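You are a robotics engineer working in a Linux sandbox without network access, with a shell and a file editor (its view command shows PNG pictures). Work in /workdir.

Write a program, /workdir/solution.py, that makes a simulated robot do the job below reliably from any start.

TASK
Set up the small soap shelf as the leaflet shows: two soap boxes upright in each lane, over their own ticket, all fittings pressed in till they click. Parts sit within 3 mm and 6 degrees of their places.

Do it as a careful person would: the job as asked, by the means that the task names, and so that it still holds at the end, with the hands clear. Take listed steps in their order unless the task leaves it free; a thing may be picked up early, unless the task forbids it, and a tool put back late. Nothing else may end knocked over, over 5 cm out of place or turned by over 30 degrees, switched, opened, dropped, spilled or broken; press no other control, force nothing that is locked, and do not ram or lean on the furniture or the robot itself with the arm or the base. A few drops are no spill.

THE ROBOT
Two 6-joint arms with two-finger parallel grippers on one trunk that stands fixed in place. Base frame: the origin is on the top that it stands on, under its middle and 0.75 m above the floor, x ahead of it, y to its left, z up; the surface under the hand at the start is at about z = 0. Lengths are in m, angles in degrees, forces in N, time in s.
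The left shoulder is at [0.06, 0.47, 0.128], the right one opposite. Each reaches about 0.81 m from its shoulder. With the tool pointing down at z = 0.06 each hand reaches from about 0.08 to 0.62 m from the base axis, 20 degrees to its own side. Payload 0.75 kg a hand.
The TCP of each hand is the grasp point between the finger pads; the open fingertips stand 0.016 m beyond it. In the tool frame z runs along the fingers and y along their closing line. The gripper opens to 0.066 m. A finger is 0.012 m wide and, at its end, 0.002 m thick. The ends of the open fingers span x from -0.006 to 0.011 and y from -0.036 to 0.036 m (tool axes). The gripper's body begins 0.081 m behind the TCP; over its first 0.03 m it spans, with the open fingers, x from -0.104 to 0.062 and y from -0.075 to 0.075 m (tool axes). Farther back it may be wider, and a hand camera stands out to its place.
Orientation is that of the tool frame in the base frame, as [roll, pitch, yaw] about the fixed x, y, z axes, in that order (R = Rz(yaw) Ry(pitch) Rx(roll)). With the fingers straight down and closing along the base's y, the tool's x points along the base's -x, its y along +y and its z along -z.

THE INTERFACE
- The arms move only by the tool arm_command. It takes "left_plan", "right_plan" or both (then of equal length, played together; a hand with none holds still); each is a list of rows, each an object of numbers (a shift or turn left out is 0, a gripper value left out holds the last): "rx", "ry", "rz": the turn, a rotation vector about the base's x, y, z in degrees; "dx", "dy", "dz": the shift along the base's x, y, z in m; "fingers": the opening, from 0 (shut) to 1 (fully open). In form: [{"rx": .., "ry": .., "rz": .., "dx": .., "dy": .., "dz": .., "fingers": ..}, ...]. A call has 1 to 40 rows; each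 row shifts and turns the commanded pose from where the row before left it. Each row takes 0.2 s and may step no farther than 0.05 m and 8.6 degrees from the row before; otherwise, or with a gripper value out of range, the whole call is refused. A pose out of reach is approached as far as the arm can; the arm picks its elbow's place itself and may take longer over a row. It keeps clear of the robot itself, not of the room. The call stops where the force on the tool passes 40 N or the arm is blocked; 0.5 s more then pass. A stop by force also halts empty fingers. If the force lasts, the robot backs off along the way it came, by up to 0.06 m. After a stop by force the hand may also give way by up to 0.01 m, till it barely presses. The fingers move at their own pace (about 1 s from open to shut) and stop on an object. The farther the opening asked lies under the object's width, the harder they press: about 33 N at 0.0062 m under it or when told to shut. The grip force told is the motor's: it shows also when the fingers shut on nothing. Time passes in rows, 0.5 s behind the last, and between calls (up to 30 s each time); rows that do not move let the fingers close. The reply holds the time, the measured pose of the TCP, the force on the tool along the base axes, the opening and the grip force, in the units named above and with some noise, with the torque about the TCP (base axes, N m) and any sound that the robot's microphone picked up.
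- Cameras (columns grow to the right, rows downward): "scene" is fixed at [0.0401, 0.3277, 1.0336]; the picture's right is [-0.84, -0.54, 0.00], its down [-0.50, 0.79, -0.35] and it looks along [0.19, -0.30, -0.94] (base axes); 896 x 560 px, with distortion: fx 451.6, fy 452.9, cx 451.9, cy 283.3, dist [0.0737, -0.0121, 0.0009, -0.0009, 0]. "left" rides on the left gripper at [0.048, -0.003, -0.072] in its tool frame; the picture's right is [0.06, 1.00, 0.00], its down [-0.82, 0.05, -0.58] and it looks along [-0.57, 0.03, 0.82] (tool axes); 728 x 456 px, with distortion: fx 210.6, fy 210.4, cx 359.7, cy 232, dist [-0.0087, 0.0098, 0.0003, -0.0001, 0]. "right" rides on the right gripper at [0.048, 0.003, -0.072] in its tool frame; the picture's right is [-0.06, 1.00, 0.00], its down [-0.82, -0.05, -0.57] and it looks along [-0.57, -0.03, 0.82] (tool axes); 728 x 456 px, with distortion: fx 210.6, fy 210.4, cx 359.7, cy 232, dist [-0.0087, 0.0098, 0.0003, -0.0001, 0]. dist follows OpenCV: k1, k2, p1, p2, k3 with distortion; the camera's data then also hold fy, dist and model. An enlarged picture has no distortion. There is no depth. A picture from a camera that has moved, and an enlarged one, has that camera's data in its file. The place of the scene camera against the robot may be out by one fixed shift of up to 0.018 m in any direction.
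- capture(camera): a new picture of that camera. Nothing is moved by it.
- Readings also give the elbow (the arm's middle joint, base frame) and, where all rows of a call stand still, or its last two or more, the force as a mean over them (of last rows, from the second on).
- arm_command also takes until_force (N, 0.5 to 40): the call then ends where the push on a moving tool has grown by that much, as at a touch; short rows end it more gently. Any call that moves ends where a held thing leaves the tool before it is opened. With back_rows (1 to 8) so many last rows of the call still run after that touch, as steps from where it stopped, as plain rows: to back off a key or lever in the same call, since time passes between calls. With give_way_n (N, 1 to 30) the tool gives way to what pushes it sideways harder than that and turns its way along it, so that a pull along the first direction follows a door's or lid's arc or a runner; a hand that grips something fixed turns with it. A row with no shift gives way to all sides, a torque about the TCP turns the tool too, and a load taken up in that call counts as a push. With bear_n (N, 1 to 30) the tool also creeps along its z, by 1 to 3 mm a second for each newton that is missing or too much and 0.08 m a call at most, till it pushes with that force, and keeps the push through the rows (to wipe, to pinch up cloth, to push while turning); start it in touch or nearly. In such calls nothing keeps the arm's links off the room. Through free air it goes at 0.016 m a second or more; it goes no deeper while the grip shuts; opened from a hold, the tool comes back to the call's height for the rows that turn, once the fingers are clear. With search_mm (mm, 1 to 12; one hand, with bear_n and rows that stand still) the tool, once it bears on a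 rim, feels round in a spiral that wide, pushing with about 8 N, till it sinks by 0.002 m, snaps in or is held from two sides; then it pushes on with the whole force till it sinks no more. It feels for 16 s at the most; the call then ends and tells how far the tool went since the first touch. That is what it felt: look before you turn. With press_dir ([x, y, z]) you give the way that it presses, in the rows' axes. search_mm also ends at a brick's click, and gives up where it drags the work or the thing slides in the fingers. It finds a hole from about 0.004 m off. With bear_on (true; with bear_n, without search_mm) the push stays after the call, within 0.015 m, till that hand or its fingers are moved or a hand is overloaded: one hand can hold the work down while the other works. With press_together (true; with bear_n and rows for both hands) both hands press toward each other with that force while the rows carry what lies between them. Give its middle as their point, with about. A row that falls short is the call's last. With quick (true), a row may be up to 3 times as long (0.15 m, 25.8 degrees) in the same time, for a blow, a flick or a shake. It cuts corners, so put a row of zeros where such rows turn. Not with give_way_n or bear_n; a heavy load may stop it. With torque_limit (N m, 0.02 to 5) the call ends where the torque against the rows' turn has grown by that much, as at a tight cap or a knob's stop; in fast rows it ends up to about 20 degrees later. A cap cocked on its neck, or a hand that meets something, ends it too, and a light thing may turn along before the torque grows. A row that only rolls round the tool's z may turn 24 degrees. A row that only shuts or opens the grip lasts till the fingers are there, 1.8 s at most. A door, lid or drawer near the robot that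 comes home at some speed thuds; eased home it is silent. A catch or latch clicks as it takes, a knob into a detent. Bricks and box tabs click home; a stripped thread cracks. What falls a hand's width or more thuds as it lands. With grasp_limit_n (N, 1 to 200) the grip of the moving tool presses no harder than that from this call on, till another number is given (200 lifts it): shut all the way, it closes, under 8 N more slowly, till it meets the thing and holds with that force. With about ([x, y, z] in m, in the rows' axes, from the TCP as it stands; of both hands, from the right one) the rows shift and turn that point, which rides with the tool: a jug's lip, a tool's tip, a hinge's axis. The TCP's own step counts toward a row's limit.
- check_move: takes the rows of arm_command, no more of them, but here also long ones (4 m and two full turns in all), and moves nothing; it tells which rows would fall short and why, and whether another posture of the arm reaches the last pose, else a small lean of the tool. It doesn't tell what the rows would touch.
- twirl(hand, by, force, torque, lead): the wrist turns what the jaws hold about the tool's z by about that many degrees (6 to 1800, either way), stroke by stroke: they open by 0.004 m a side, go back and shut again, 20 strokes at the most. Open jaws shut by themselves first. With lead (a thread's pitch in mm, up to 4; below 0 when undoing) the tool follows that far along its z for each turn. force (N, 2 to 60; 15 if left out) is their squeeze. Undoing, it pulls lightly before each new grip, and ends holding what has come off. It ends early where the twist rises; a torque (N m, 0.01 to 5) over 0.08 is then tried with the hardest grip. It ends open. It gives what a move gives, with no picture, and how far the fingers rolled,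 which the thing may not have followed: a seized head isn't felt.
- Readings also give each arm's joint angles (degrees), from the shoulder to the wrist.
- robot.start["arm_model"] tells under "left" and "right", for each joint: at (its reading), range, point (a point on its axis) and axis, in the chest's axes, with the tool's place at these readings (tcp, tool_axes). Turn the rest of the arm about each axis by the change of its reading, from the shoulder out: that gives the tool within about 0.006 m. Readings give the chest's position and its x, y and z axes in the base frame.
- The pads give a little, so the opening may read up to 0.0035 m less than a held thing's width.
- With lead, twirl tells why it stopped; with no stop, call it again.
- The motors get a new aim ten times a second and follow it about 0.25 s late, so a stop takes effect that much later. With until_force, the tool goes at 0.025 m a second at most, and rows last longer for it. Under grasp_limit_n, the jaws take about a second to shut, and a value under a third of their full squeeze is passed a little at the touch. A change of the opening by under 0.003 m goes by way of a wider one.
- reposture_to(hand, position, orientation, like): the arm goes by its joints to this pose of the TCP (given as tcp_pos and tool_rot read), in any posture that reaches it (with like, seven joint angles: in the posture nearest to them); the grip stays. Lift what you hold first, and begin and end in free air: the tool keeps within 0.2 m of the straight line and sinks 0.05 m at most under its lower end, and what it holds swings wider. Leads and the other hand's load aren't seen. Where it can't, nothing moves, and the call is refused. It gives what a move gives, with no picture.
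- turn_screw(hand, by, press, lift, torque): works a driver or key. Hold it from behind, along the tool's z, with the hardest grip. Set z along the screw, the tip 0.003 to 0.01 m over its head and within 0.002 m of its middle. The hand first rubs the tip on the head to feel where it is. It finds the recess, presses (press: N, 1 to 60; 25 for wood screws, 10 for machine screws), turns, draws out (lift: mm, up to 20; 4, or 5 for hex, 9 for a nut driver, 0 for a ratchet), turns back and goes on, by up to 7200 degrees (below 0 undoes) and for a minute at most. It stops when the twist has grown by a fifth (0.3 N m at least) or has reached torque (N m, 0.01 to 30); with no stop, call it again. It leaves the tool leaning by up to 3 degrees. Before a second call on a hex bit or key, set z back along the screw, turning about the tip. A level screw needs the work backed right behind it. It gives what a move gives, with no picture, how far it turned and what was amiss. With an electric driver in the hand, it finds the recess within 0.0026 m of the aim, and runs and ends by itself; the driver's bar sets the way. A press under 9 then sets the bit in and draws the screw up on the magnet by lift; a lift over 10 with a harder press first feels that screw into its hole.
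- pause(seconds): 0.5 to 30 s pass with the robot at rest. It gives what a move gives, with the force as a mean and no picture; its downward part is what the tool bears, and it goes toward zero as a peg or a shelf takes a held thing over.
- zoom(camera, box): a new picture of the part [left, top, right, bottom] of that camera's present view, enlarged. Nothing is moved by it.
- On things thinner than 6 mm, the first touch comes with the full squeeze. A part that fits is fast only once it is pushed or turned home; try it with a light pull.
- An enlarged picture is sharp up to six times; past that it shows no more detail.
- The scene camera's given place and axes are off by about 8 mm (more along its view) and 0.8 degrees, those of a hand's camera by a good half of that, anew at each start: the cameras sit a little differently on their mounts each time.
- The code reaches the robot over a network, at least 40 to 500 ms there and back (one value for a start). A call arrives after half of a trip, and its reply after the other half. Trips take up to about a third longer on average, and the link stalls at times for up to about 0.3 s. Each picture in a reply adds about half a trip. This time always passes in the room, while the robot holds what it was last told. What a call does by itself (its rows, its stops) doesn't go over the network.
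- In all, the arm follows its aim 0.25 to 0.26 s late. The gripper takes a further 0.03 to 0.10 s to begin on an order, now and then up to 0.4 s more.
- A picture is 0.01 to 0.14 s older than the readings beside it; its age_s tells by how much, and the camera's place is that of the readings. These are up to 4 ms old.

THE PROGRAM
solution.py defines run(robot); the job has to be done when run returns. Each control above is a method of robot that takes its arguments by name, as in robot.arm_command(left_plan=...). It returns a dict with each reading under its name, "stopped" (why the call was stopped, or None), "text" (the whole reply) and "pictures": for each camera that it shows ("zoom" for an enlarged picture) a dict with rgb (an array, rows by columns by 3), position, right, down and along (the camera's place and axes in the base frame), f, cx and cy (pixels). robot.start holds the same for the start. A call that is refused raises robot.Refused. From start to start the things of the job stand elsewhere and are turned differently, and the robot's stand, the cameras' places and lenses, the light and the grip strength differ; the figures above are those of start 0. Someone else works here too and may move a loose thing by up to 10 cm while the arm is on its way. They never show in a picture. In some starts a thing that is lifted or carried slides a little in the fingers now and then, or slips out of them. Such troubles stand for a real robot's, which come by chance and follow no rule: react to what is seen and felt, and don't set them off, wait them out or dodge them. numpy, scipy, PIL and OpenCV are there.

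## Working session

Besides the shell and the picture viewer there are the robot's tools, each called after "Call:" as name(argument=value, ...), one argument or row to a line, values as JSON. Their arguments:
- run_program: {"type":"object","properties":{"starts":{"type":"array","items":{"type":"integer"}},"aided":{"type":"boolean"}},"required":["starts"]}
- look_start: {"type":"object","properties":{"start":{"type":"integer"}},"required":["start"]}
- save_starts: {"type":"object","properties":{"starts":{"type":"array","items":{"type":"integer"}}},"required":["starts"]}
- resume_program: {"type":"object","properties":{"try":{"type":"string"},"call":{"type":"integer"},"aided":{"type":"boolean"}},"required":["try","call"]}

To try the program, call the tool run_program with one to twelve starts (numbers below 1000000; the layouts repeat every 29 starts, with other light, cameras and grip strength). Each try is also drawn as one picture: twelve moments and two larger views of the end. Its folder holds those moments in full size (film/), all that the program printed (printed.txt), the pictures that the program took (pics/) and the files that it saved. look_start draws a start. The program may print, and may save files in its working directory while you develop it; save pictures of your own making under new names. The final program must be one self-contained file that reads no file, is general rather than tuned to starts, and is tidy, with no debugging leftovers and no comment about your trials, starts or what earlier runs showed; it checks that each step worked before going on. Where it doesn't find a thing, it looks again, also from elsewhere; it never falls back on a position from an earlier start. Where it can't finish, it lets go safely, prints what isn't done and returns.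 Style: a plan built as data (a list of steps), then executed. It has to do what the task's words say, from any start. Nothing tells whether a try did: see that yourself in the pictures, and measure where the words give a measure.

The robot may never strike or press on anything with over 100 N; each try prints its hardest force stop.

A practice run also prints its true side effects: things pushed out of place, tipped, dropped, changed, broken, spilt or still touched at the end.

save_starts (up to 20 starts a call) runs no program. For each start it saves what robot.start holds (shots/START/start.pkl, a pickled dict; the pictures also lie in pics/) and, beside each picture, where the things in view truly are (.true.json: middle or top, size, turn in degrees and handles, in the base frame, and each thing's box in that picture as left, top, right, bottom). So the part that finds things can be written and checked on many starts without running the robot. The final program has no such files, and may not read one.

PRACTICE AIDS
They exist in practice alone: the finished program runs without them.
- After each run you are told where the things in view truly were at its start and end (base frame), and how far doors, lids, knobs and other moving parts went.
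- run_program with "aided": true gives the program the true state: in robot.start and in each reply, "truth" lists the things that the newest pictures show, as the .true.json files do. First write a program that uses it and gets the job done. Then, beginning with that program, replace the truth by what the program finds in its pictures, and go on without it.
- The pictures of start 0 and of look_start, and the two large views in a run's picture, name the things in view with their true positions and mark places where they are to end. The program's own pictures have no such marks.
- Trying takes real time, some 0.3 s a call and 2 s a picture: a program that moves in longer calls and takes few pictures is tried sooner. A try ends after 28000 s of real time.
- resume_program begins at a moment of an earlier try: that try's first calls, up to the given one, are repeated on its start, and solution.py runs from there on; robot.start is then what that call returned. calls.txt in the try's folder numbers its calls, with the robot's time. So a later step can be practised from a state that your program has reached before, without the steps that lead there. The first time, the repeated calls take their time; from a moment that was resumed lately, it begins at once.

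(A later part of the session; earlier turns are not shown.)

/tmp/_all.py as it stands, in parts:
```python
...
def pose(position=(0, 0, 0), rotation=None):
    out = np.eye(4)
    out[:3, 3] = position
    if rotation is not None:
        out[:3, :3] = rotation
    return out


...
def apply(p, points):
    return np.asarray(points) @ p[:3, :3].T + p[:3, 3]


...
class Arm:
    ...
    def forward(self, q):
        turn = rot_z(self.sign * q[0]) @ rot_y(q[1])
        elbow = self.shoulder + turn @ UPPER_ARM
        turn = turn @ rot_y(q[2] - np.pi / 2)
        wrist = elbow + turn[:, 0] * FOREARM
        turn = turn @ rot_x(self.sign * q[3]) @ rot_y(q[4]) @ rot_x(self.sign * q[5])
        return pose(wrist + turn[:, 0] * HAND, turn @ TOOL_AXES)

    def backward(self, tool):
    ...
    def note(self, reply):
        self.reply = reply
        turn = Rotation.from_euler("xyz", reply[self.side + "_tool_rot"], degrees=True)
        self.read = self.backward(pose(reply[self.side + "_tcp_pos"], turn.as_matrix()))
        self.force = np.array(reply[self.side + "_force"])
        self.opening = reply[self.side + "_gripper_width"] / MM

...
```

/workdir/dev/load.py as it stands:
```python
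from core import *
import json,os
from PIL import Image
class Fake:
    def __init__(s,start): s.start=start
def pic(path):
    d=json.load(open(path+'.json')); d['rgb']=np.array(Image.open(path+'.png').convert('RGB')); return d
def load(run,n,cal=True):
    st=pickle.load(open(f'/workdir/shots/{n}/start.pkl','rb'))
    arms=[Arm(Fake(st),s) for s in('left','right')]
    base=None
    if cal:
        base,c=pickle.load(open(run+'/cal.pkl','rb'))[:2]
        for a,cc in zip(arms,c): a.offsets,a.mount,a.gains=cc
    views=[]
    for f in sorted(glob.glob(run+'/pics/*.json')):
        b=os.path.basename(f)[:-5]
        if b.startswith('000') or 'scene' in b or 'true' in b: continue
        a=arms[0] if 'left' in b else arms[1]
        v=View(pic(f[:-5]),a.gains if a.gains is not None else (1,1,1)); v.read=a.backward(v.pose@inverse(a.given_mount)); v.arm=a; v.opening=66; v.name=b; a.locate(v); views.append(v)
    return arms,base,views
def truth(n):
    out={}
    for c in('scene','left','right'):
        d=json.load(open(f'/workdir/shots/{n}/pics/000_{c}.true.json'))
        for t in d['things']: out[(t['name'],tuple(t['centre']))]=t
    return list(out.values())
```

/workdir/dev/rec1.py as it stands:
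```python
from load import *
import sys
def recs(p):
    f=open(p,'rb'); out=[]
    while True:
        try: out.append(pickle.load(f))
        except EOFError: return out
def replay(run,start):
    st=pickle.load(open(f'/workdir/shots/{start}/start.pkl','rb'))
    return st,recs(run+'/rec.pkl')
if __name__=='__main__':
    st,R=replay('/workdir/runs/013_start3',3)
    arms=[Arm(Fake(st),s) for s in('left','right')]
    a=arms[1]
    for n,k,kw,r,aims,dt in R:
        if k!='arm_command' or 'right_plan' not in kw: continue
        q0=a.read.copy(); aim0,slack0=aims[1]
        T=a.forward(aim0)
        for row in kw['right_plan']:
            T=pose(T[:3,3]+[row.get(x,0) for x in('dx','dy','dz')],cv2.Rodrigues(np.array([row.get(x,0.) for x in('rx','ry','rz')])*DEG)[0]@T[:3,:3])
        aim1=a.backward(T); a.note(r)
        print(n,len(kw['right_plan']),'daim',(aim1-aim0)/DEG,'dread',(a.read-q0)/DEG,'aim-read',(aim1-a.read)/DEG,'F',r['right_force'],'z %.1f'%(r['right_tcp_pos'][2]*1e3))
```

```bash
cd /workdir/dev; cat > rec3.py <<'EOF'
from rec1 import *
st,R=replay('/workdir/runs/014_start3',3)
a=Arm(Fake(st),'left'); last=a.read.copy(); la=None
for i,(n,k,kw,r,aims,dt) in enumerate(R[:-1]):
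    if k=='arm_command' and 'left_plan' not in kw: continue
    a.note(r); aim=R[i+1][4][0][0]
    if la is None: la=aim
    print(n,k[:5],len(kw.get('left_plan',[])),'%.1f %.2f'%(r['t'],dt),'daim',(aim-la)/DEG,'dread',(a.read-last)/DEG,'err',(aim-a.read-a.lag(a.read,0))/DEG); last=a.read.copy(); la=aim
EOF
python3 rec3.py | cut -c1-170
```

```text
1 arm_c 6 1.9 1.32 daim [0. 0. 0. 0. 0. 0.] dread [-26.89  -9.4   -6.59  -0.35  15.54 -38.84] err [-0.34 -1.14 -0.44  0.01  0.14 -0.44]
3 arm_c 5 6.2 1.20 daim [ -1.85   1.09  31.58   0.2  -30.49   0.2 ] dread [ -1.95  -0.38  30.51   0.1  -29.93  -0.18] err [-0.24  0.31  0.63  0.1  -0.43 -0.06]
4 pause 0 7.2 1.60 daim [0. 0. 0. 0. 0. 0.] dread [ 0.02  0.01  0.25  0.   -0.16  0.02] err [-0.26  0.3   0.38  0.1  -0.27 -0.09]
5 pause 0 8.8 0.96 daim [0. 0. 0. 0. 0. 0.] dread [-0.02  0.06 -0.   -0.    0.04 -0.02] err [-0.24  0.25  0.38  0.1  -0.31 -0.07]
6 pause 0 14.4 3.40 daim [0. 0. 0. 0. 0. 0.] dread [-0.02  0.02  0.16 -0.   -0.08 -0.02] err [-0.22  0.23  0.22  0.1  -0.23 -0.05]
7 arm_c 1 15.2 1.38 daim [ 0.42  0.64 -1.56  0.15  0.83  0.66] dread [ 0.06  0.35 -0.83  0.21  0.58  0.4 ] err [ 0.13  0.53 -0.52  0.04  0.02  0.2 ]
8 pause 0 16.3 0.85 daim [0. 0. 0. 0. 0. 0.] dread [ 0.16  0.07 -0.12  0.    0.04  0.16] err [-0.02  0.46 -0.4   0.04 -0.03  0.05]
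9 arm_c 1 17.1 0.68 daim [-0.34 -0.52  2.37 -0.37 -1.69 -0.66] dread [-0.13 -0.03  1.43 -0.11 -1.3  -0.5 ] err [-0.23 -0.04  0.54 -0.22 -0.42 -0.12]
10 pause 0 18.2 0.82 daim [0. 0. 0. 0. 0. 0.] dread [-0.01 -0.05  0.41 -0.21 -0.36 -0.05] err [-0.22  0.01  0.13 -0.01 -0.06 -0.07]
11 arm_c 1 19.0 0.56 daim [ 0.05 -0.44  0.24  0.26 -0.14 -0.08] dread [-0.03  0.06 -0.04  0.1   0.08 -0.06] err [-0.15 -0.49  0.41  0.14 -0.28 -0.09]
12 pause 0 20.1 0.83 daim [0. 0. 0. 0. 0. 0.] dread [ 0.01 -0.03  0.05  0.   -0.02  0.01] err [-0.15 -0.46  0.36  0.14 -0.26 -0.1 ]
13 arm_c 1 21.0 1.46 daim [ 1.15  2.33 -3.11 -0.85  2.18  2.05] dread [ 1.08  1.28 -2.14 -0.67  1.68  1.86] err [-0.08  0.61 -0.61 -0.03  0.24  0.1 ]
14 pause 0 22.1 0.67 daim [0. 0. 0. 0. 0. 0.] dread [ 0.15  0.05 -0.11 -0.2   0.07  0.21] err [-0.24  0.56 -0.5   0.17  0.17 -0.11]
15 arm_c 1 22.9 0.61 daim [-0.98 -2.32  1.99  0.78 -0.94 -1.61] dread [-0.55 -0.55  0.95  0.5  -0.42 -0.78] err [-0.66 -1.21  0.54  0.45 -0.35 -0.94]
16 pause 0 23.9 0.66 daim [0. 0. 0. 0. 0. 0.] dread [-0.16 -0.02  0.04  0.2  -0.03 -0.22] err [-0.5  -1.19  0.5   0.25 -0.32 -0.72]
17 arm_c 1 24.8 0.49 daim [-0.87  0.53 -1.    0.44  0.56 -1.06] dread [-0.83 -0.04 -0.08  0.39  0.21 -0.94] err [-0.53 -0.62 -0.42  0.3   0.03 -0.85]
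18 pause 0 25.8 0.51 daim [0. 0. 0. 0. 0. 0.] dread [-0.03  0.03 -0.11 -0.    0.08 -0.03] err [-0.51 -0.65 -0.31  0.3  -0.05 -0.82]
19 arm_c 1 26.6 1.17 daim [-0.31  0.04  0.6  -0.15 -0.35 -0.23] dread [-0.48 -0.05  0.06 -0.01 -0.32 -0.47] err [-0.34 -0.57  0.23  0.17 -0.08 -0.58]
20 pause 0 27.7 0.60 daim [0. 0. 0. 0. 0. 0.] dread [-0.02 -0.06  0.08  0.   -0.12 -0.02] err [-0.32 -0.51  0.14  0.17  0.04 -0.56]
21 arm_c 1 28.5 0.52 daim [ 0.75 -0.16  0.63 -0.36 -0.65  0.94] dread [ 0.55  0.04  0.41 -0.3  -0.46  0.63] err [-0.12 -0.71  0.36  0.1  -0.14 -0.25]
22 pause 0 29.6 0.64 daim [0. 0. 0. 0. 0. 0.] dread [ 0.01 -0.02  0.07  0.   -0.04  0.01] err [-0.13 -0.69  0.29  0.1  -0.1  -0.26]
23 arm_c 1 30.5 0.62 daim [ 1.61  2.6  -1.04 -0.49 -0.76  2.44] dread [ 1.39  1.04 -0.04 -0.26 -0.98  1.97] err [ 0.09  0.88 -0.7  -0.12  0.12  0.21]
24 pause 0 31.6 0.65 daim [0. 0. 0. 0. 0. 0.] dread [ 0.07  0.21 -0.11  0.01 -0.    0.07] err [ 0.02  0.67 -0.6  -0.13  0.13  0.14]
25 arm_c 1 32.4 1.32 daim [-1.29 -2.53  1.08  0.55  0.65 -2.12] dread [-0.96 -0.75  0.05  0.27  0.58 -1.74] err [-0.31 -1.12  0.43  0.16  0.19 -0.24]
26 pause 0 33.5 0.62 daim [0. 0. 0. 0. 0. 0.] dread [-0.1  -0.2   0.11  0.1  -0.01 -0.13] err [-0.21 -0.92  0.33  0.06  0.21 -0.11]
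27 arm_c 1 34.3 0.55 daim [ 0.12 -2.26  0.48 -1.07  1.16  0.25] dread [ 0.07 -1.98  0.28 -1.04  1.21  0.25] err [-0.16 -1.23  0.53  0.03  0.16 -0.11]
28 pause 0 35.4 0.68 daim [0. 0. 0. 0. 0. 0.] dread [-0.04 -0.22  0.19  0.    0.03  0.06] err [-0.12 -1.01  0.33  0.02  0.13 -0.17]
29 arm_c 1 36.2 0.55 daim [-0.43  2.39 -1.08  1.29 -0.75 -0.58] dread [-0.4   0.74 -0.14  1.13 -0.41 -0.81] err [-0.14  0.65 -0.61  0.18 -0.21  0.05]
30 pause 0 37.3 0.71 daim [0. 0. 0. 0. 0. 0.] dread [-0.03  0.13 -0.14  0.11 -0.09  0.05] err [-0.11  0.52 -0.47  0.07 -0.11  0.01]
31 arm_c 1 38.1 1.36 daim [-0.48  1.29 -0.08 -0.86 -1.74  0.32] dread [-0.2   1.25 -0.05 -0.84 -1.5   0.25] err [-0.39  0.58 -0.49  0.05 -0.36  0.08]
32 pause 0 39.2 0.65 daim [0. 0. 0. 0. 0. 0.] dread [-0.02  0.08 -0.03 -0.   -0.15 -0.02] err [-0.37  0.5  -0.46  0.06 -0.2   0.1 ]
33 arm_c 2 40.2 0.68 daim [-0.72 -3.56  4.09  0.89 -0.45 -1.28] dread [-0.78 -2.05  3.27  0.72 -0.42 -0.89] err [-0.31 -1.06  0.36  0.22 -0.23 -0.28]
34 pause 0 41.3 0.68 daim [0. 0. 0. 0. 0. 0.] dread [ 0.04 -0.13  0.18  0.   -0.05  0.04] err [-0.35 -0.93  0.18  0.22 -0.18 -0.33]
35 arm_c 6 43.1 1.26 daim [ 21.3   29.77 -39.41  -0.21  10.06   0.97] dread [ 20.78  28.25 -38.35  -0.08   9.5    0.69] err [ 0.17  1.04 -0.88  0.1   0.38 -0.05]
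36 pause 0 44.2 1.30 daim [0. 0. 0. 0. 0. 0.] dread [ 0.09  0.24 -0.34 -0.    0.21 -0.01] err [ 0.08  0.81 -0.53  0.1   0.18 -0.03]
37 pause 0 45.8 1.04 daim [0. 0. 0. 0. 0. 0.] dread [ 0.    0.06 -0.14  0.    0.07  0.  ] err [ 0.08  0.74 -0.4   0.1   0.1  -0.04]
38 pause 0 51.4 3.09 daim [0. 0. 0. 0. 0. 0.] dread [-0.01  0.03 -0.15  0.1   0.02 -0.03] err [ 0.09  0.71 -0.25 -0.    0.09 -0.01]
39 arm_c 1 52.2 1.39 daim [ 1.58  0.42  0.47 -0.29 -1.67  1.9 ] dread [ 1.65  0.33 -0.06 -0.5  -0.95  1.74] err [ 0.02  0.8   0.29  0.21 -0.62  0.16]
40 pause 0 53.3 0.69 daim [0. 0. 0. 0. 0. 0.] dread [ 0.    0.04  0.   -0.   -0.04  0.  ] err [ 0.01  0.77  0.28  0.21 -0.59  0.16]
41 arm_c 1 54.1 0.61 daim [-1.69 -0.54 -0.41  0.38  1.82 -1.98] dread [-1.43 -0.04  0.06  0.3   0.76 -1.68] err [-0.24  0.27 -0.18  0.29  0.47 -0.14]
42 pause 0 55.2 0.67 daim [0. 0. 0. 0. 0. 0.] dread [-0.06  0.03 -0.04  0.1   0.21 -0.08] err [-0.18  0.24 -0.14  0.19  0.26 -0.06]
43 arm_c 1 56.0 0.55 daim [ 0.21  0.04  0.3  -0.28 -0.42  0.12] dread [ 0.02 -0.01  0.06 -0.1  -0.05  0.04] err [ 0.01  0.29  0.1   0.01 -0.12  0.02]
44 pause 0 57.0 0.64 daim [0. 0. 0. 0. 0. 0.] dread [-0.01 -0.01  0.03 -0.   -0.02 -0.01] err [ 0.02  0.29  0.07  0.01 -0.1   0.04]
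45 arm_c 1 57.8 1.28 daim [ 1.54 -1.56  0.9  -0.56  0.22  1.45] dread [ 1.32  0.07  0.45 -0.46  0.2   1.39] err [ 0.24 -1.34  0.52 -0.09 -0.08  0.09]
46 pause 0 58.9 0.64 daim [0. 0. 0. 0. 0. 0.] dread [-0.   -0.07  0.1  -0.   -0.02 -0.  ] err [ 0.24 -1.27  0.42 -0.09 -0.06  0.09]
47 arm_c 1 59.7 0.55 daim [-1.64  1.86 -1.65  0.69  0.35 -1.53] dread [-1.2  -0.1  -0.6   0.36  0.08 -1.35] err [-0.21  0.69 -0.63  0.24  0.22 -0.09]
48 pause 0 60.8 0.54 daim [0. 0. 0. 0. 0. 0.] dread [-0.08  0.08 -0.26  0.1   0.08 -0.09] err [-0.13  0.61 -0.36  0.14  0.14  0.01]
49 arm_c 1 61.6 0.43 daim [ 0.12 -0.25  1.2   0.19 -1.36 -0.03] dread [ 0.01 -0.03  0.49  0.   -0.96  0.12] err [-0.02  0.39  0.35  0.33 -0.27 -0.13]
50 pause 0 62.7 0.51 daim [0. 0. 0. 0. 0. 0.] dread [ 0.01 -0.    0.1   0.   -0.1   0.01] err [-0.03  0.39  0.25  0.33 -0.18 -0.14]
51 arm_c 2 63.7 1.46 daim [-1.38 -0.4  -1.42 -0.4   2.86 -0.97] dread [-1.21 -0.02 -0.66 -0.03  2.47 -0.82] err [-0.2   0.01 -0.51 -0.04  0.22 -0.29]
52 pause 0 64.8 0.65 daim [0. 0. 0. 0. 0. 0.] dread [-0.02  0.04 -0.14 -0.    0.1  -0.02] err [-0.18 -0.03 -0.37 -0.04  0.12 -0.27]
53 arm_c 1 65.6 0.64 daim [ 1.01  0.6   0.36  0.4  -1.79  0.66] dread [ 0.81  0.06 -0.15  0.02 -1.2   0.31] err [ 0.02  0.51  0.14  0.34 -0.47  0.08]
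54 pause 0 66.7 0.75 daim [0. 0. 0. 0. 0. 0.] dread [ 0.02 -0.04  0.04  0.1  -0.1   0.1 ] err [ 0.01  0.55  0.1   0.23 -0.37 -0.02]
55 arm_c 1 67.5 0.63 daim [ 0.15 -0.21  0.48 -0.2  -0.14  0.16] dread [-0.03 -0.02  0.08  0.   -0.26 -0.03] err [ 0.19  0.36  0.5   0.03 -0.24  0.16]
56 pause 0 68.6 0.75 daim [0. 0. 0. 0. 0. 0.] dread [ 0.01  0.04 -0.01 -0.    0.06  0.01] err [ 0.17  0.31  0.51  0.03 -0.31  0.15]
57 arm_c 1 69.4 1.36 daim [ 0.09  0.4  -0.6  -0.09  0.1   0.31] dread [ 0.03  0.01  0.01  0.   -0.02  0.03] err [ 0.24  0.7  -0.11 -0.06 -0.19  0.43]
58 pause 0 70.5 0.61 daim [0. 0. 0. 0. 0. 0.] dread [ 0.02 -0.03  0.05  0.   -0.12  0.02] err [ 0.22  0.74 -0.15 -0.06 -0.08  0.41]
59 arm_c 1 71.2 0.52 daim [ 0.56  0.16 -1.97  0.87  2.59  0.64] dread [ 0.83  0.12 -1.66  0.33  2.34  1.  ] err [-0.05  0.78 -0.47  0.48  0.18  0.06]
60 pause 0 72.3 0.65 daim [0. 0. 0. 0. 0. 0.] dread [ 0.01  0.1  -0.27  0.11  0.27  0.3 ] err [-0.05  0.68 -0.19  0.37 -0.09 -0.23]
61 arm_c 1 73.1 0.50 daim [-0.67 -0.28  2.14 -0.59 -2.48 -0.97] dread [-0.4   0.07  1.28 -0.33 -2.05 -0.87] err [-0.32  0.32  0.67  0.11 -0.52 -0.34]
62 pause 0 74.2 0.67 daim [0. 0. 0. 0. 0. 0.] dread [-0.02 -0.01  0.15 -0.1  -0.14 -0.  ] err [-0.31  0.33  0.52  0.21 -0.37 -0.34]
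63 arm_c 1 75.0 1.31 daim [ 0.1  -0.05 -0.19 -0.09  0.06  0.21] dread [-0.01 -0.01  0.03 -0.   -0.02 -0.01] err [-0.2   0.29  0.3   0.11 -0.29 -0.11]
64 pause 0 76.1 0.62 daim [0. 0. 0. 0. 0. 0.] dread [0. 0. 0. 0. 0. 0.] err [-0.2   0.29  0.3   0.11 -0.29 -0.11]
65 arm_c 2 77.1 0.77 daim [ 0.49 -2.31  1.4   0.63  1.19  0.3 ] dread [ 0.27 -0.81  1.36  0.41  0.45  0.12] err [ 0.02 -1.22  0.34  0.33  0.45  0.06]
66 pause 0 78.2 0.67 daim [0. 0. 0. 0. 0. 0.] dread [ 0.02 -0.03  0.04  0.    0.08  0.02] err [-0.   -1.2   0.3   0.33  0.36  0.04]
67 arm_c 4 79.6 0.73 daim [ -5.48  16.84 -24.26  -0.65  -2.8   -0.28] dread [ -5.18  15.04 -23.77  -0.54  -1.67  -0.01] err [-0.3   0.81 -0.19  0.23 -0.77 -0.23]
68 pause 0 80.7 1.40 daim [0. 0. 0. 0. 0. 0.] dread [-0.02  0.06 -0.11  0.   -0.14 -0.02] err [-0.28  0.75 -0.08  0.23 -0.63 -0.21]
69 pause 0 82.3 0.95 daim [0. 0. 0. 0. 0. 0.] dread [-0.   -0.01 -0.01  0.   -0.08 -0.  ] err [-0.27  0.76 -0.06  0.23 -0.55 -0.21]
70 pause 0 87.8 3.11 daim [0. 0. 0. 0. 0. 0.] dread [-0.05  0.08 -0.16  0.01 -0.12 -0.05] err [-0.22  0.68  0.1   0.22 -0.43 -0.16]
71 arm_c 2 89.0 1.52 daim [ 1.16  3.83 -5.76 -1.46  1.96  1.86] dread [ 0.92  3.92 -5.83 -1.27  1.96  1.85] err [ 0.03  0.63  0.17  0.03 -0.43 -0.15]
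72 pause 0 90.1 0.68 daim [0. 0. 0. 0. 0. 0.] dread [ 0.   -0.    0.05  0.01 -0.15 -0.1 ] err [ 0.02  0.63  0.12  0.02 -0.28 -0.06]
73 arm_c 2 91.1 0.71 daim [-1.35 -3.81  5.62  1.6  -1.77 -2.21] dread [-1.04 -1.27  4.46  1.19 -1.14 -1.97] err [-0.28 -1.93  1.27  0.43 -0.91 -0.29]
74 pause 0 92.2 0.70 daim [0. 0. 0. 0. 0. 0.] dread [-0.05 -0.25  0.55  0.11 -0.3  -0.06] err [-0.23 -1.68  0.72  0.33 -0.6  -0.23]
75 arm_c 1 93.0 0.57 daim [ 0.18 -0.15  0.66 -0.04 -0.59  0.31] dread [ 0.01  0.08  0.03 -0.   -0.11  0.01] err [-0.06 -1.92  1.35  0.29 -1.08  0.07]
76 pause 0 94.1 1.39 daim [0. 0. 0. 0. 0. 0.] dread [-0.01 -0.04  0.06  0.   -0.03 -0.01] err [-0.06 -1.88  1.28  0.29 -1.05  0.08]
77 arm_c 1 94.9 0.58 daim [-0.19  0.89 -2.53 -0.18  1.82 -0.34] dread [-0.13 -0.13 -1.01  0.02  0.84 -0.14] err [-0.11 -0.86 -0.24  0.09 -0.07 -0.13]
78 pause 0 96.0 0.67 daim [0. 0. 0. 0. 0. 0.] dread [-0.   -0.1  -0.03  0.    0.03 -0.  ] err [-0.11 -0.76 -0.22  0.09 -0.09 -0.13]
79 arm_c 1 96.8 0.58 daim [ 0.72 -0.65  0.92  0.05 -0.21  0.94] dread [ 0.52  0.14 -0.19 -0.07  0.16  0.53] err [ 0.08 -1.55  0.9   0.21 -0.46  0.29]
80 pause 0 97.9 0.58 daim [0. 0. 0. 0. 0. 0.] dread [ 0.04 -0.04  0.05 -0.01 -0.01  0.04] err [ 0.04 -1.51  0.85  0.21 -0.45  0.24]
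81 arm_c 1 98.7 0.55 daim [ 0.52  2.1  -1.33 -0.29 -0.71 -0.22] dread [ 0.52 -0.01 -0.47 -0.33 -0.61  0.17] err [ 0.03  0.61 -0.01  0.24 -0.55 -0.15]
82 pause 0 99.8 1.33 daim [0. 0. 0. 0. 0. 0.] dread [ 0.02 -0.02 -0.17 -0.01 -0.11  0.02] err [ 0.01  0.62  0.17  0.25 -0.43 -0.17]
83 arm_c 1 100.6 0.57 daim [-0.95 -2.58  3.33  0.23 -1.08 -0.37] dread [-0.74 -0.06  2.31  0.24 -0.65 -0.27] err [-0.19 -1.9   1.19  0.23 -0.86 -0.27]
84 pause 0 101.7 0.60 daim [0. 0. 0. 0. 0. 0.] dread [-0.01 -0.08  0.04  0.    0.04 -0.01] err [-0.18 -1.83  1.16  0.23 -0.9  -0.26]
85 arm_c 1 102.5 0.55 daim [ 1.33 -1.29  3.34 -0.44 -2.06  2.46] dread [ 1.02 -1.31  3.34 -0.35 -2.01  2.08] err [ 0.13 -1.82  1.16  0.14 -0.95  0.12]
86 pause 0 103.5 0.81 daim [0. 0. 0. 0. 0. 0.] dread [ 0.02 -0.03  0.06 -0.   -0.02  0.02] err [ 0.11 -1.79  1.1   0.14 -0.93  0.1 ]
87 arm_c 2 104.5 0.84 daim [-1.48  1.79 -4.73  0.36  2.9  -2.62] dread [-1.09 -0.13 -3.8   0.07  2.41 -2.21] err [-0.28  0.14  0.16  0.44 -0.44 -0.31]
88 pause 0 105.6 1.39 daim [0. 0. 0. 0. 0. 0.] dread [-0.07  0.05 -0.27  0.11  0.23 -0.09] err [-0.21  0.09  0.44  0.33 -0.66 -0.22]
89 arm_c 1 106.4 0.57 daim [ 1.07 -0.41  0.58  0.3  -0.74  0.78] dread [ 0.81  0.02  0.05  0.18 -0.66  0.78] err [ 0.06 -0.34  0.97  0.45 -0.74 -0.21]
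90 pause 0 107.5 0.68 daim [0. 0. 0. 0. 0. 0.] dread [ 0.02  0.03  0.23  0.21 -0.36 -0.12] err [ 0.04 -0.36  0.74  0.24 -0.37 -0.1 ]
91 arm_c 1 108.4 0.63 daim [-1.4   0.49 -0.64  0.25  0.58 -0.82] dread [-1.14 -0.14  0.14  0.31  0.2  -0.68] err [-0.22  0.26 -0.04  0.18  0.01 -0.23]
92 pause 0 109.5 0.69 daim [0. 0. 0. 0. 0. 0.] dread [-0.01  0.02 -0.14  0.    0.22 -0.01] err [-0.21  0.24  0.1   0.18 -0.21 -0.22]
93 arm_c 1 110.3 0.52 daim [ 0.46 -0.62  1.63 -0.3  -0.93  0.27] dread [ 0.2   0.09  0.93 -0.03 -0.71  0.2 ] err [ 0.05 -0.47  0.8  -0.09 -0.43 -0.15]
94 pause 0 111.4 1.36 daim [0. 0. 0. 0. 0. 0.] dread [ 0.02 -0.06  0.18 -0.   -0.12  0.02] err [ 0.03 -0.41  0.63 -0.08 -0.31 -0.17]
95 arm_c 1 112.2 0.53 daim [-0.02  0.78 -1.35 -0.23  0.63 -0.13] dread [ 0.03  0.06 -0.62 -0.29  0.45 -0.02] err [-0.02  0.31 -0.1  -0.02 -0.14 -0.28]
96 pause 0 113.3 0.59 daim [0. 0. 0. 0. 0. 0.] dread [ 0.01 -0.06  0.05 -0.   -0.1   0.01] err [-0.03  0.36 -0.16 -0.02 -0.04 -0.29]
97 arm_c 1 114.1 0.44 daim [-0.63  0.27 -0.5   0.52  0.1  -0.63] dread [-0.43  0.01 -0.66  0.32  0.35 -0.78] err [-0.22  0.62 -0.    0.18 -0.29 -0.15]
98 pause 0 115.2 0.51 daim [0. 0. 0. 0. 0. 0.] dread [-0.01  0.07 -0.16  0.    0.09 -0.01] err [-0.21  0.55  0.16  0.18 -0.38 -0.13]
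99 arm_c 2 116.2 0.59 daim [  0.57   5.03  -6.17  -0.37 -13.64   0.72] dread [  0.17   3.38  -5.64  -0.5  -12.64   1.35] err [ 0.19  2.23 -0.37  0.31 -1.38 -0.76]
100 pause 0 117.2 1.50 daim [0. 0. 0. 0. 0. 0.] dread [-0.11  0.04 -0.27 -0.01 -0.37 -0.  ] err [ 0.3   2.19 -0.1   0.31 -1.01 -0.76]
101 pause 0 118.8 1.12 daim [0. 0. 0. 0. 0. 0.] dread [-0.    0.07 -0.17 -0.    0.   -0.  ] err [ 0.3   2.12  0.08  0.31 -1.01 -0.75]
102 pause 0 124.4 3.77 daim [0. 0. 0. 0. 0. 0.] dread [ 0.06  0.02 -0.1  -0.03 -0.12  0.07] err [ 0.24  2.1   0.18  0.34 -0.89 -0.82]
103 arm_c 1 125.2 1.52 daim [ 0.47  0.12 -0.95 -0.29  0.58  0.14] dread [ 0.05  0.43 -0.98 -0.3   0.45  0.06] err [ 0.66  1.79  0.2   0.35 -0.75 -0.75]
104 pause 0 126.3 0.77 daim [0. 0. 0. 0. 0. 0.] dread [ 0.04 -0.02  0.05 -0.08 -0.03 -0.03] err [ 0.62  1.8   0.15  0.43 -0.72 -0.72]
105 arm_c 1 127.1 0.74 daim [ 0.83  0.25 -0.08 -1.23 -0.66  1.94] dread [ 0.62  0.11 -0.09 -1.58 -0.15  1.79] err [ 0.83  1.94  0.17  0.78 -1.22 -0.57]
106 pause 0 128.2 0.88 daim [0. 0. 0. 0. 0. 0.] dread [-0.   -0.01  0.06  0.06 -0.15  0.07] err [ 0.83  1.95  0.11  0.72 -1.07 -0.64]
107 arm_c 2 129.2 0.91 daim [-2.35  0.83 -1.65  2.66  0.4  -4.19] dread [-1.06  0.92 -2.06  3.18  1.94 -1.23] err [-0.46  1.87  0.52  0.2  -2.61 -3.6 ]
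108 pause 0 130.3 0.70 daim [0. 0. 0. 0. 0. 0.] dread [ 0.    0.15 -0.3   0.    0.25  0.01] err [-0.46  1.72  0.82  0.2  -2.86 -3.61]
```

```bash
cd /workdir/dev; cat > rec4.py <<'EOF'
from rec1 import *
st,R=replay('/workdir/runs/014_start3',3)
a=Arm(Fake(st),'left'); D=[]
for i,(n,k,kw,r,aims,dt) in enumerate(R[:98]):
    if k=='arm_command' and 'left_plan' not in kw: continue
    a.note(r); aim=R[i+1][4][0][0]
    if k=='arm_command': D.append([a.forward(aim),a.read.copy(),a.read.copy(),0])
    else:
        if D[-1][3]==0: D[-1][2]=a.read.copy()
        D[-1][3]+=1
def ev(F,gain,col,G=3.0,show=False,F1=0):
    F0=np.array(F)*DEG
    def grav(q):
        lever=0.3*np.sin(q[1]+.2)+.3*np.sin(q[1]+q[2]); return -np.array([0,G*lever,0,0,0,0])*DEG, F0+np.array([0,F1*(lever-.4),0,0,0,0])*DEG
    mine=None; E=[]
    for k,d in enumerate(D):
        read=d[col]
        if mine is None: mine=a.backward(d[0]); last=read; continue
        Tm=a.forward(mine); T=pose(Tm[:3,3]+d[0][:3,3]-D[k-1][0][:3,3],d[0][:3,:3]@D[k-1][0][:3,:3].T@Tm[:3,:3]); mine=a.backward(T)
        g,F=grav(read); free=mine-g; pred=np.clip(last,free-F,free+F)
        if np.abs(read-last).max()<12*DEG: E.append(np.r_[(apply(a.forward(read),TIPS)-apply(a.forward(pred),TIPS))/MM,(read-pred)/DEG])
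        moved=np.abs(read-last)>0.3*DEG
        inn=np.where(moved,read+F*np.sign(read-last)-free,np.clip(free,read-F,read+F)-free)
        mine=mine+gain*inn; last=read
    E=np.array(E)
    if show: print(E)
    return np.sqrt((E**2).mean(0))
for col in (1,2):
  for F in ([.15,1.15,.35,.2,.25,.2],[.17,1.0,.45,.12,.25,.15],[.2,1.1,.55,.15,.35,.2],[.13,.9,.38,.1,.2,.13]):
    for gain in (0,.3,.5,.7,1): print(col,F,gain,ev(F,gain,col))
from scipy.optimize import minimize
for col in(1,2):
    r=minimize(lambda p:np.linalg.norm(ev(p[:6],p[6],col,p[7],F1=p[8])*[1,1,1,1,1,1,1,1,1]),[.17,1.0,.45,.12,.25,.15,.5,3,0],method='Powell',options=dict(maxiter=4)); print(col,r.x,ev(r.x[:6],r.x[6],col,r.x[7],F1=r.x[8]))
EOF
python3 rec4.py
```

```text
1 [0.15, 1.15, 0.35, 0.2, 0.25, 0.2] 0 [0.77 0.69 1.86 0.15 0.31 0.39 0.17 0.32 0.22]
1 [0.15, 1.15, 0.35, 0.2, 0.25, 0.2] 0.3 [0.91 0.7  1.51 0.11 0.21 0.28 0.13 0.21 0.21]
1 [0.15, 1.15, 0.35, 0.2, 0.25, 0.2] 0.5 [1.01 0.73 1.63 0.11 0.21 0.3  0.14 0.21 0.2 ]
1 [0.15, 1.15, 0.35, 0.2, 0.25, 0.2] 0.7 [1.11 0.74 1.76 0.11 0.2  0.32 0.14 0.22 0.21]
1 [0.15, 1.15, 0.35, 0.2, 0.25, 0.2] 1 [1.32 0.76 2.01 0.12 0.21 0.37 0.16 0.23 0.22]
1 [0.17, 1.0, 0.45, 0.12, 0.25, 0.15] 0 [0.54 0.64 2.12 0.15 0.34 0.36 0.18 0.32 0.23]
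1 [0.17, 1.0, 0.45, 0.12, 0.25, 0.15] 0.3 [0.61 0.62 1.46 0.11 0.21 0.23 0.11 0.21 0.21]
1 [0.17, 1.0, 0.45, 0.12, 0.25, 0.15] 0.5 [0.68 0.64 1.55 0.11 0.21 0.24 0.12 0.21 0.2 ]
1 [0.17, 1.0, 0.45, 0.12, 0.25, 0.15] 0.7 [0.74 0.65 1.64 0.11 0.2  0.25 0.12 0.22 0.2 ]
1 [0.17, 1.0, 0.45, 0.12, 0.25, 0.15] 1 [0.83 0.66 1.79 0.12 0.21 0.28 0.13 0.23 0.21]
1 [0.2, 1.1, 0.55, 0.15, 0.35, 0.2] 0 [0.59 0.71 2.08 0.15 0.32 0.35 0.17 0.31 0.22]
1 [0.2, 1.1, 0.55, 0.15, 0.35, 0.2] 0.3 [0.7  0.7  1.33 0.11 0.21 0.22 0.11 0.22 0.21]
1 [0.2, 1.1, 0.55, 0.15, 0.35, 0.2] 0.5 [0.79 0.74 1.38 0.11 0.2  0.22 0.12 0.23 0.2 ]
1 [0.2, 1.1, 0.55, 0.15, 0.35, 0.2] 0.7 [0.88 0.79 1.46 0.11 0.2  0.23 0.12 0.23 0.21]
1 [0.2, 1.1, 0.55, 0.15, 0.35, 0.2] 1 [1.   0.86 1.65 0.13 0.2  0.25 0.13 0.24 0.22]
1 [0.13, 0.9, 0.38, 0.1, 0.2, 0.13] 0 [0.65 0.64 2.23 0.16 0.36 0.38 0.19 0.34 0.23]
1 [0.13, 0.9, 0.38, 0.1, 0.2, 0.13] 0.3 [0.74 0.65 1.7  0.11 0.24 0.26 0.12 0.21 0.21]
1 [0.13, 0.9, 0.38, 0.1, 0.2, 0.13] 0.5 [0.81 0.67 1.8  0.11 0.24 0.27 0.12 0.22 0.21]
1 [0.13, 0.9, 0.38, 0.1, 0.2, 0.13] 0.7 [0.88 0.69 1.92 0.11 0.24 0.29 0.13 0.23 0.2 ]
1 [0.13, 0.9, 0.38, 0.1, 0.2, 0.13] 1 [1.05 0.69 2.12 0.12 0.25 0.34 0.14 0.25 0.21]
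2 [0.15, 1.15, 0.35, 0.2, 0.25, 0.2] 0 [0.61 0.7  1.93 0.15 0.31 0.33 0.17 0.32 0.22]
2 [0.15, 1.15, 0.35, 0.2, 0.25, 0.2] 0.3 [0.62 0.67 1.48 0.1  0.24 0.2  0.16 0.23 0.2 ]
2 [0.15, 1.15, 0.35, 0.2, 0.25, 0.2] 0.5 [0.68 0.71 1.55 0.1  0.25 0.21 0.17 0.24 0.21]
2 [0.15, 1.15, 0.35, 0.2, 0.25, 0.2] 0.7 [0.75 0.75 1.64 0.1  0.25 0.22 0.18 0.25 0.22]
2 [0.15, 1.15, 0.35, 0.2, 0.25, 0.2] 1 [0.88 0.84 1.81 0.1  0.27 0.24 0.2  0.27 0.24]
2 [0.17, 1.0, 0.45, 0.12, 0.25, 0.15] 0 [0.55 0.65 2.18 0.15 0.32 0.33 0.16 0.32 0.22]
2 [0.17, 1.0, 0.45, 0.12, 0.25, 0.15] 0.3 [0.54 0.64 1.48 0.11 0.21 0.2  0.11 0.23 0.19]
2 [0.17, 1.0, 0.45, 0.12, 0.25, 0.15] 0.5 [0.62 0.69 1.57 0.11 0.21 0.21 0.11 0.24 0.19]
2 [0.17, 1.0, 0.45, 0.12, 0.25, 0.15] 0.7 [0.67 0.74 1.69 0.11 0.21 0.22 0.12 0.25 0.2 ]
2 [0.17, 1.0, 0.45, 0.12, 0.25, 0.15] 1 [0.75 0.83 1.87 0.11 0.21 0.24 0.13 0.27 0.21]
2 [0.2, 1.1, 0.55, 0.15, 0.35, 0.2] 0 [0.77 0.78 2.19 0.15 0.31 0.35 0.16 0.34 0.22]
2 [0.2, 1.1, 0.55, 0.15, 0.35, 0.2] 0.3 [0.84 0.8  1.47 0.13 0.23 0.24 0.12 0.28 0.2 ]
2 [0.2, 1.1, 0.55, 0.15, 0.35, 0.2] 0.5 [0.93 0.88 1.56 0.13 0.23 0.25 0.13 0.29 0.21]
2 [0.2, 1.1, 0.55, 0.15, 0.35, 0.2] 0.7 [1.01 0.97 1.69 0.13 0.23 0.27 0.14 0.32 0.22]
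2 [0.2, 1.1, 0.55, 0.15, 0.35, 0.2] 1 [1.14 1.14 1.98 0.14 0.24 0.3  0.15 0.35 0.24]
2 [0.13, 0.9, 0.38, 0.1, 0.2, 0.13] 0 [0.52 0.57 2.24 0.15 0.34 0.33 0.16 0.32 0.22]
2 [0.13, 0.9, 0.38, 0.1, 0.2, 0.13] 0.3 [0.46 0.53 1.65 0.1  0.22 0.19 0.1  0.21 0.19]
2 [0.13, 0.9, 0.38, 0.1, 0.2, 0.13] 0.5 [0.52 0.55 1.75 0.1  0.22 0.2  0.11 0.22 0.19]
2 [0.13, 0.9, 0.38, 0.1, 0.2, 0.13] 0.7 [0.57 0.57 1.87 0.09 0.22 0.21 0.11 0.23 0.19]
2 [0.13, 0.9, 0.38, 0.1, 0.2, 0.13] 1 [0.65 0.58 2.06 0.09 0.23 0.23 0.12 0.25 0.21]
1 [0.17 1.03 0.48 0.12 0.2  0.18 0.29 3.63 1.57] [0.51 0.62 0.96 0.11 0.15 0.23 0.11 0.22 0.21]
2 [0.13 0.9  0.35 0.07 0.15 0.14 0.19 3.77 2.  ] [0.42 0.51 0.85 0.11 0.12 0.21 0.1  0.22 0.2 ]
```

```bash
cd /workdir/dev; cat > rec5.py <<'EOF'
exec(open('rec4.py').read().split('def ev')[0])
def ev(p,col):
    F0=np.array(p[:6])*DEG; gain,G,F1,keep,GE=p[6:11]
    def grav(q):
        lever=0.3*np.sin(q[1]+.2)+.3*np.sin(q[1]+q[2]); return -np.array([0,G*lever,GE*np.sin(q[1]+q[2]),0,0,0])*DEG, F0+np.array([0,F1*(lever-.4),0,0,0,0])*DEG
    mine=None; E=[]; rest=np.zeros(6); sl=np.zeros(6); same=[]
    for k,d in enumerate(D):
        read=d[col]
        if mine is None: mine=a.backward(d[0]); last=read; continue
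        Tm=a.forward(mine); T=pose(Tm[:3,3]+d[0][:3,3]-D[k-1][0][:3,3],d[0][:3,:3]@D[k-1][0][:3,:3].T@Tm[:3,:3]); mine=a.backward(T)
        g,F=grav(read); free=mine-g; pred=np.clip(last,free-F,free+F); s=np.sign(pred-last)
        pred2=pred+keep*rest*(s==sl)*(s!=0)
        if np.abs(read-last).max()<12*DEG: E.append(np.r_[(apply(a.forward(read),TIPS)-apply(a.forward(pred2),TIPS))/MM,(read-pred2)/DEG])
        mine=mine+gain*(read-pred); rest=(1-gain)*(read-pred); sl=s; last=read
    return np.sqrt((np.array(E)**2).mean(0))
for col in(1,2):
  for gain in(.2,.4,.7):
    for keep in(0,.5,1): print(col,gain,keep,ev([.15,.95,.42,.1,.2,.15,gain,3.7,1.8,keep,0],col))
from scipy.optimize import minimize
for col in(1,2):
    r=minimize(lambda p:np.linalg.norm(ev(p,col)),[.15,.95,.42,.1,.2,.15,.3,3.7,1.8,.5,0],method='Powell',options=dict(maxiter=4)); print(col,r.x,ev(r.x,col))
EOF
python3 rec5.py
```

```text
1 0.2 0 [0.58 0.58 0.9  0.11 0.14 0.26 0.12 0.22 0.21]
1 0.2 0.5 [0.57 0.6  0.78 0.12 0.13 0.24 0.12 0.21 0.2 ]
1 0.2 1 [0.61 0.67 0.71 0.13 0.13 0.23 0.13 0.21 0.21]
1 0.4 0 [0.61 0.57 0.87 0.11 0.14 0.25 0.12 0.22 0.21]
1 0.4 0.5 [0.6  0.59 0.8  0.11 0.13 0.24 0.12 0.22 0.2 ]
1 0.4 1 [0.62 0.63 0.75 0.12 0.14 0.23 0.12 0.23 0.21]
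1 0.7 0 [0.65 0.61 0.9  0.11 0.15 0.25 0.12 0.23 0.2 ]
1 0.7 0.5 [0.65 0.62 0.87 0.11 0.15 0.25 0.12 0.23 0.2 ]
1 0.7 1 [0.65 0.63 0.85 0.12 0.15 0.25 0.13 0.23 0.21]
2 0.2 0 [0.42 0.54 0.88 0.11 0.11 0.21 0.1  0.22 0.2 ]
2 0.2 0.5 [0.45 0.55 0.86 0.11 0.1  0.2  0.1  0.21 0.19]
2 0.2 1 [0.53 0.6  0.87 0.12 0.1  0.19 0.11 0.21 0.21]
2 0.4 0 [0.44 0.56 0.77 0.1  0.11 0.19 0.1  0.22 0.19]
2 0.4 0.5 [0.47 0.57 0.77 0.11 0.1  0.19 0.1  0.22 0.2 ]
2 0.4 1 [0.54 0.6  0.79 0.11 0.1  0.19 0.11 0.22 0.2 ]
2 0.7 0 [0.51 0.63 0.77 0.1  0.11 0.2  0.11 0.24 0.2 ]
2 0.7 0.5 [0.52 0.63 0.77 0.1  0.11 0.19 0.11 0.24 0.2 ]
2 0.7 1 [0.54 0.64 0.78 0.11 0.11 0.2  0.11 0.24 0.2 ]
1 [0.17 0.96 0.45 0.13 0.17 0.13 0.28 4.16 1.68 0.83 0.19] [0.49 0.62 0.69 0.12 0.12 0.22 0.12 0.23 0.2 ]
2 [0.12 0.93 0.36 0.07 0.15 0.11 0.44 3.65 2.03 0.04 0.33] [0.39 0.5  0.66 0.1  0.1  0.19 0.1  0.22 0.19]
```

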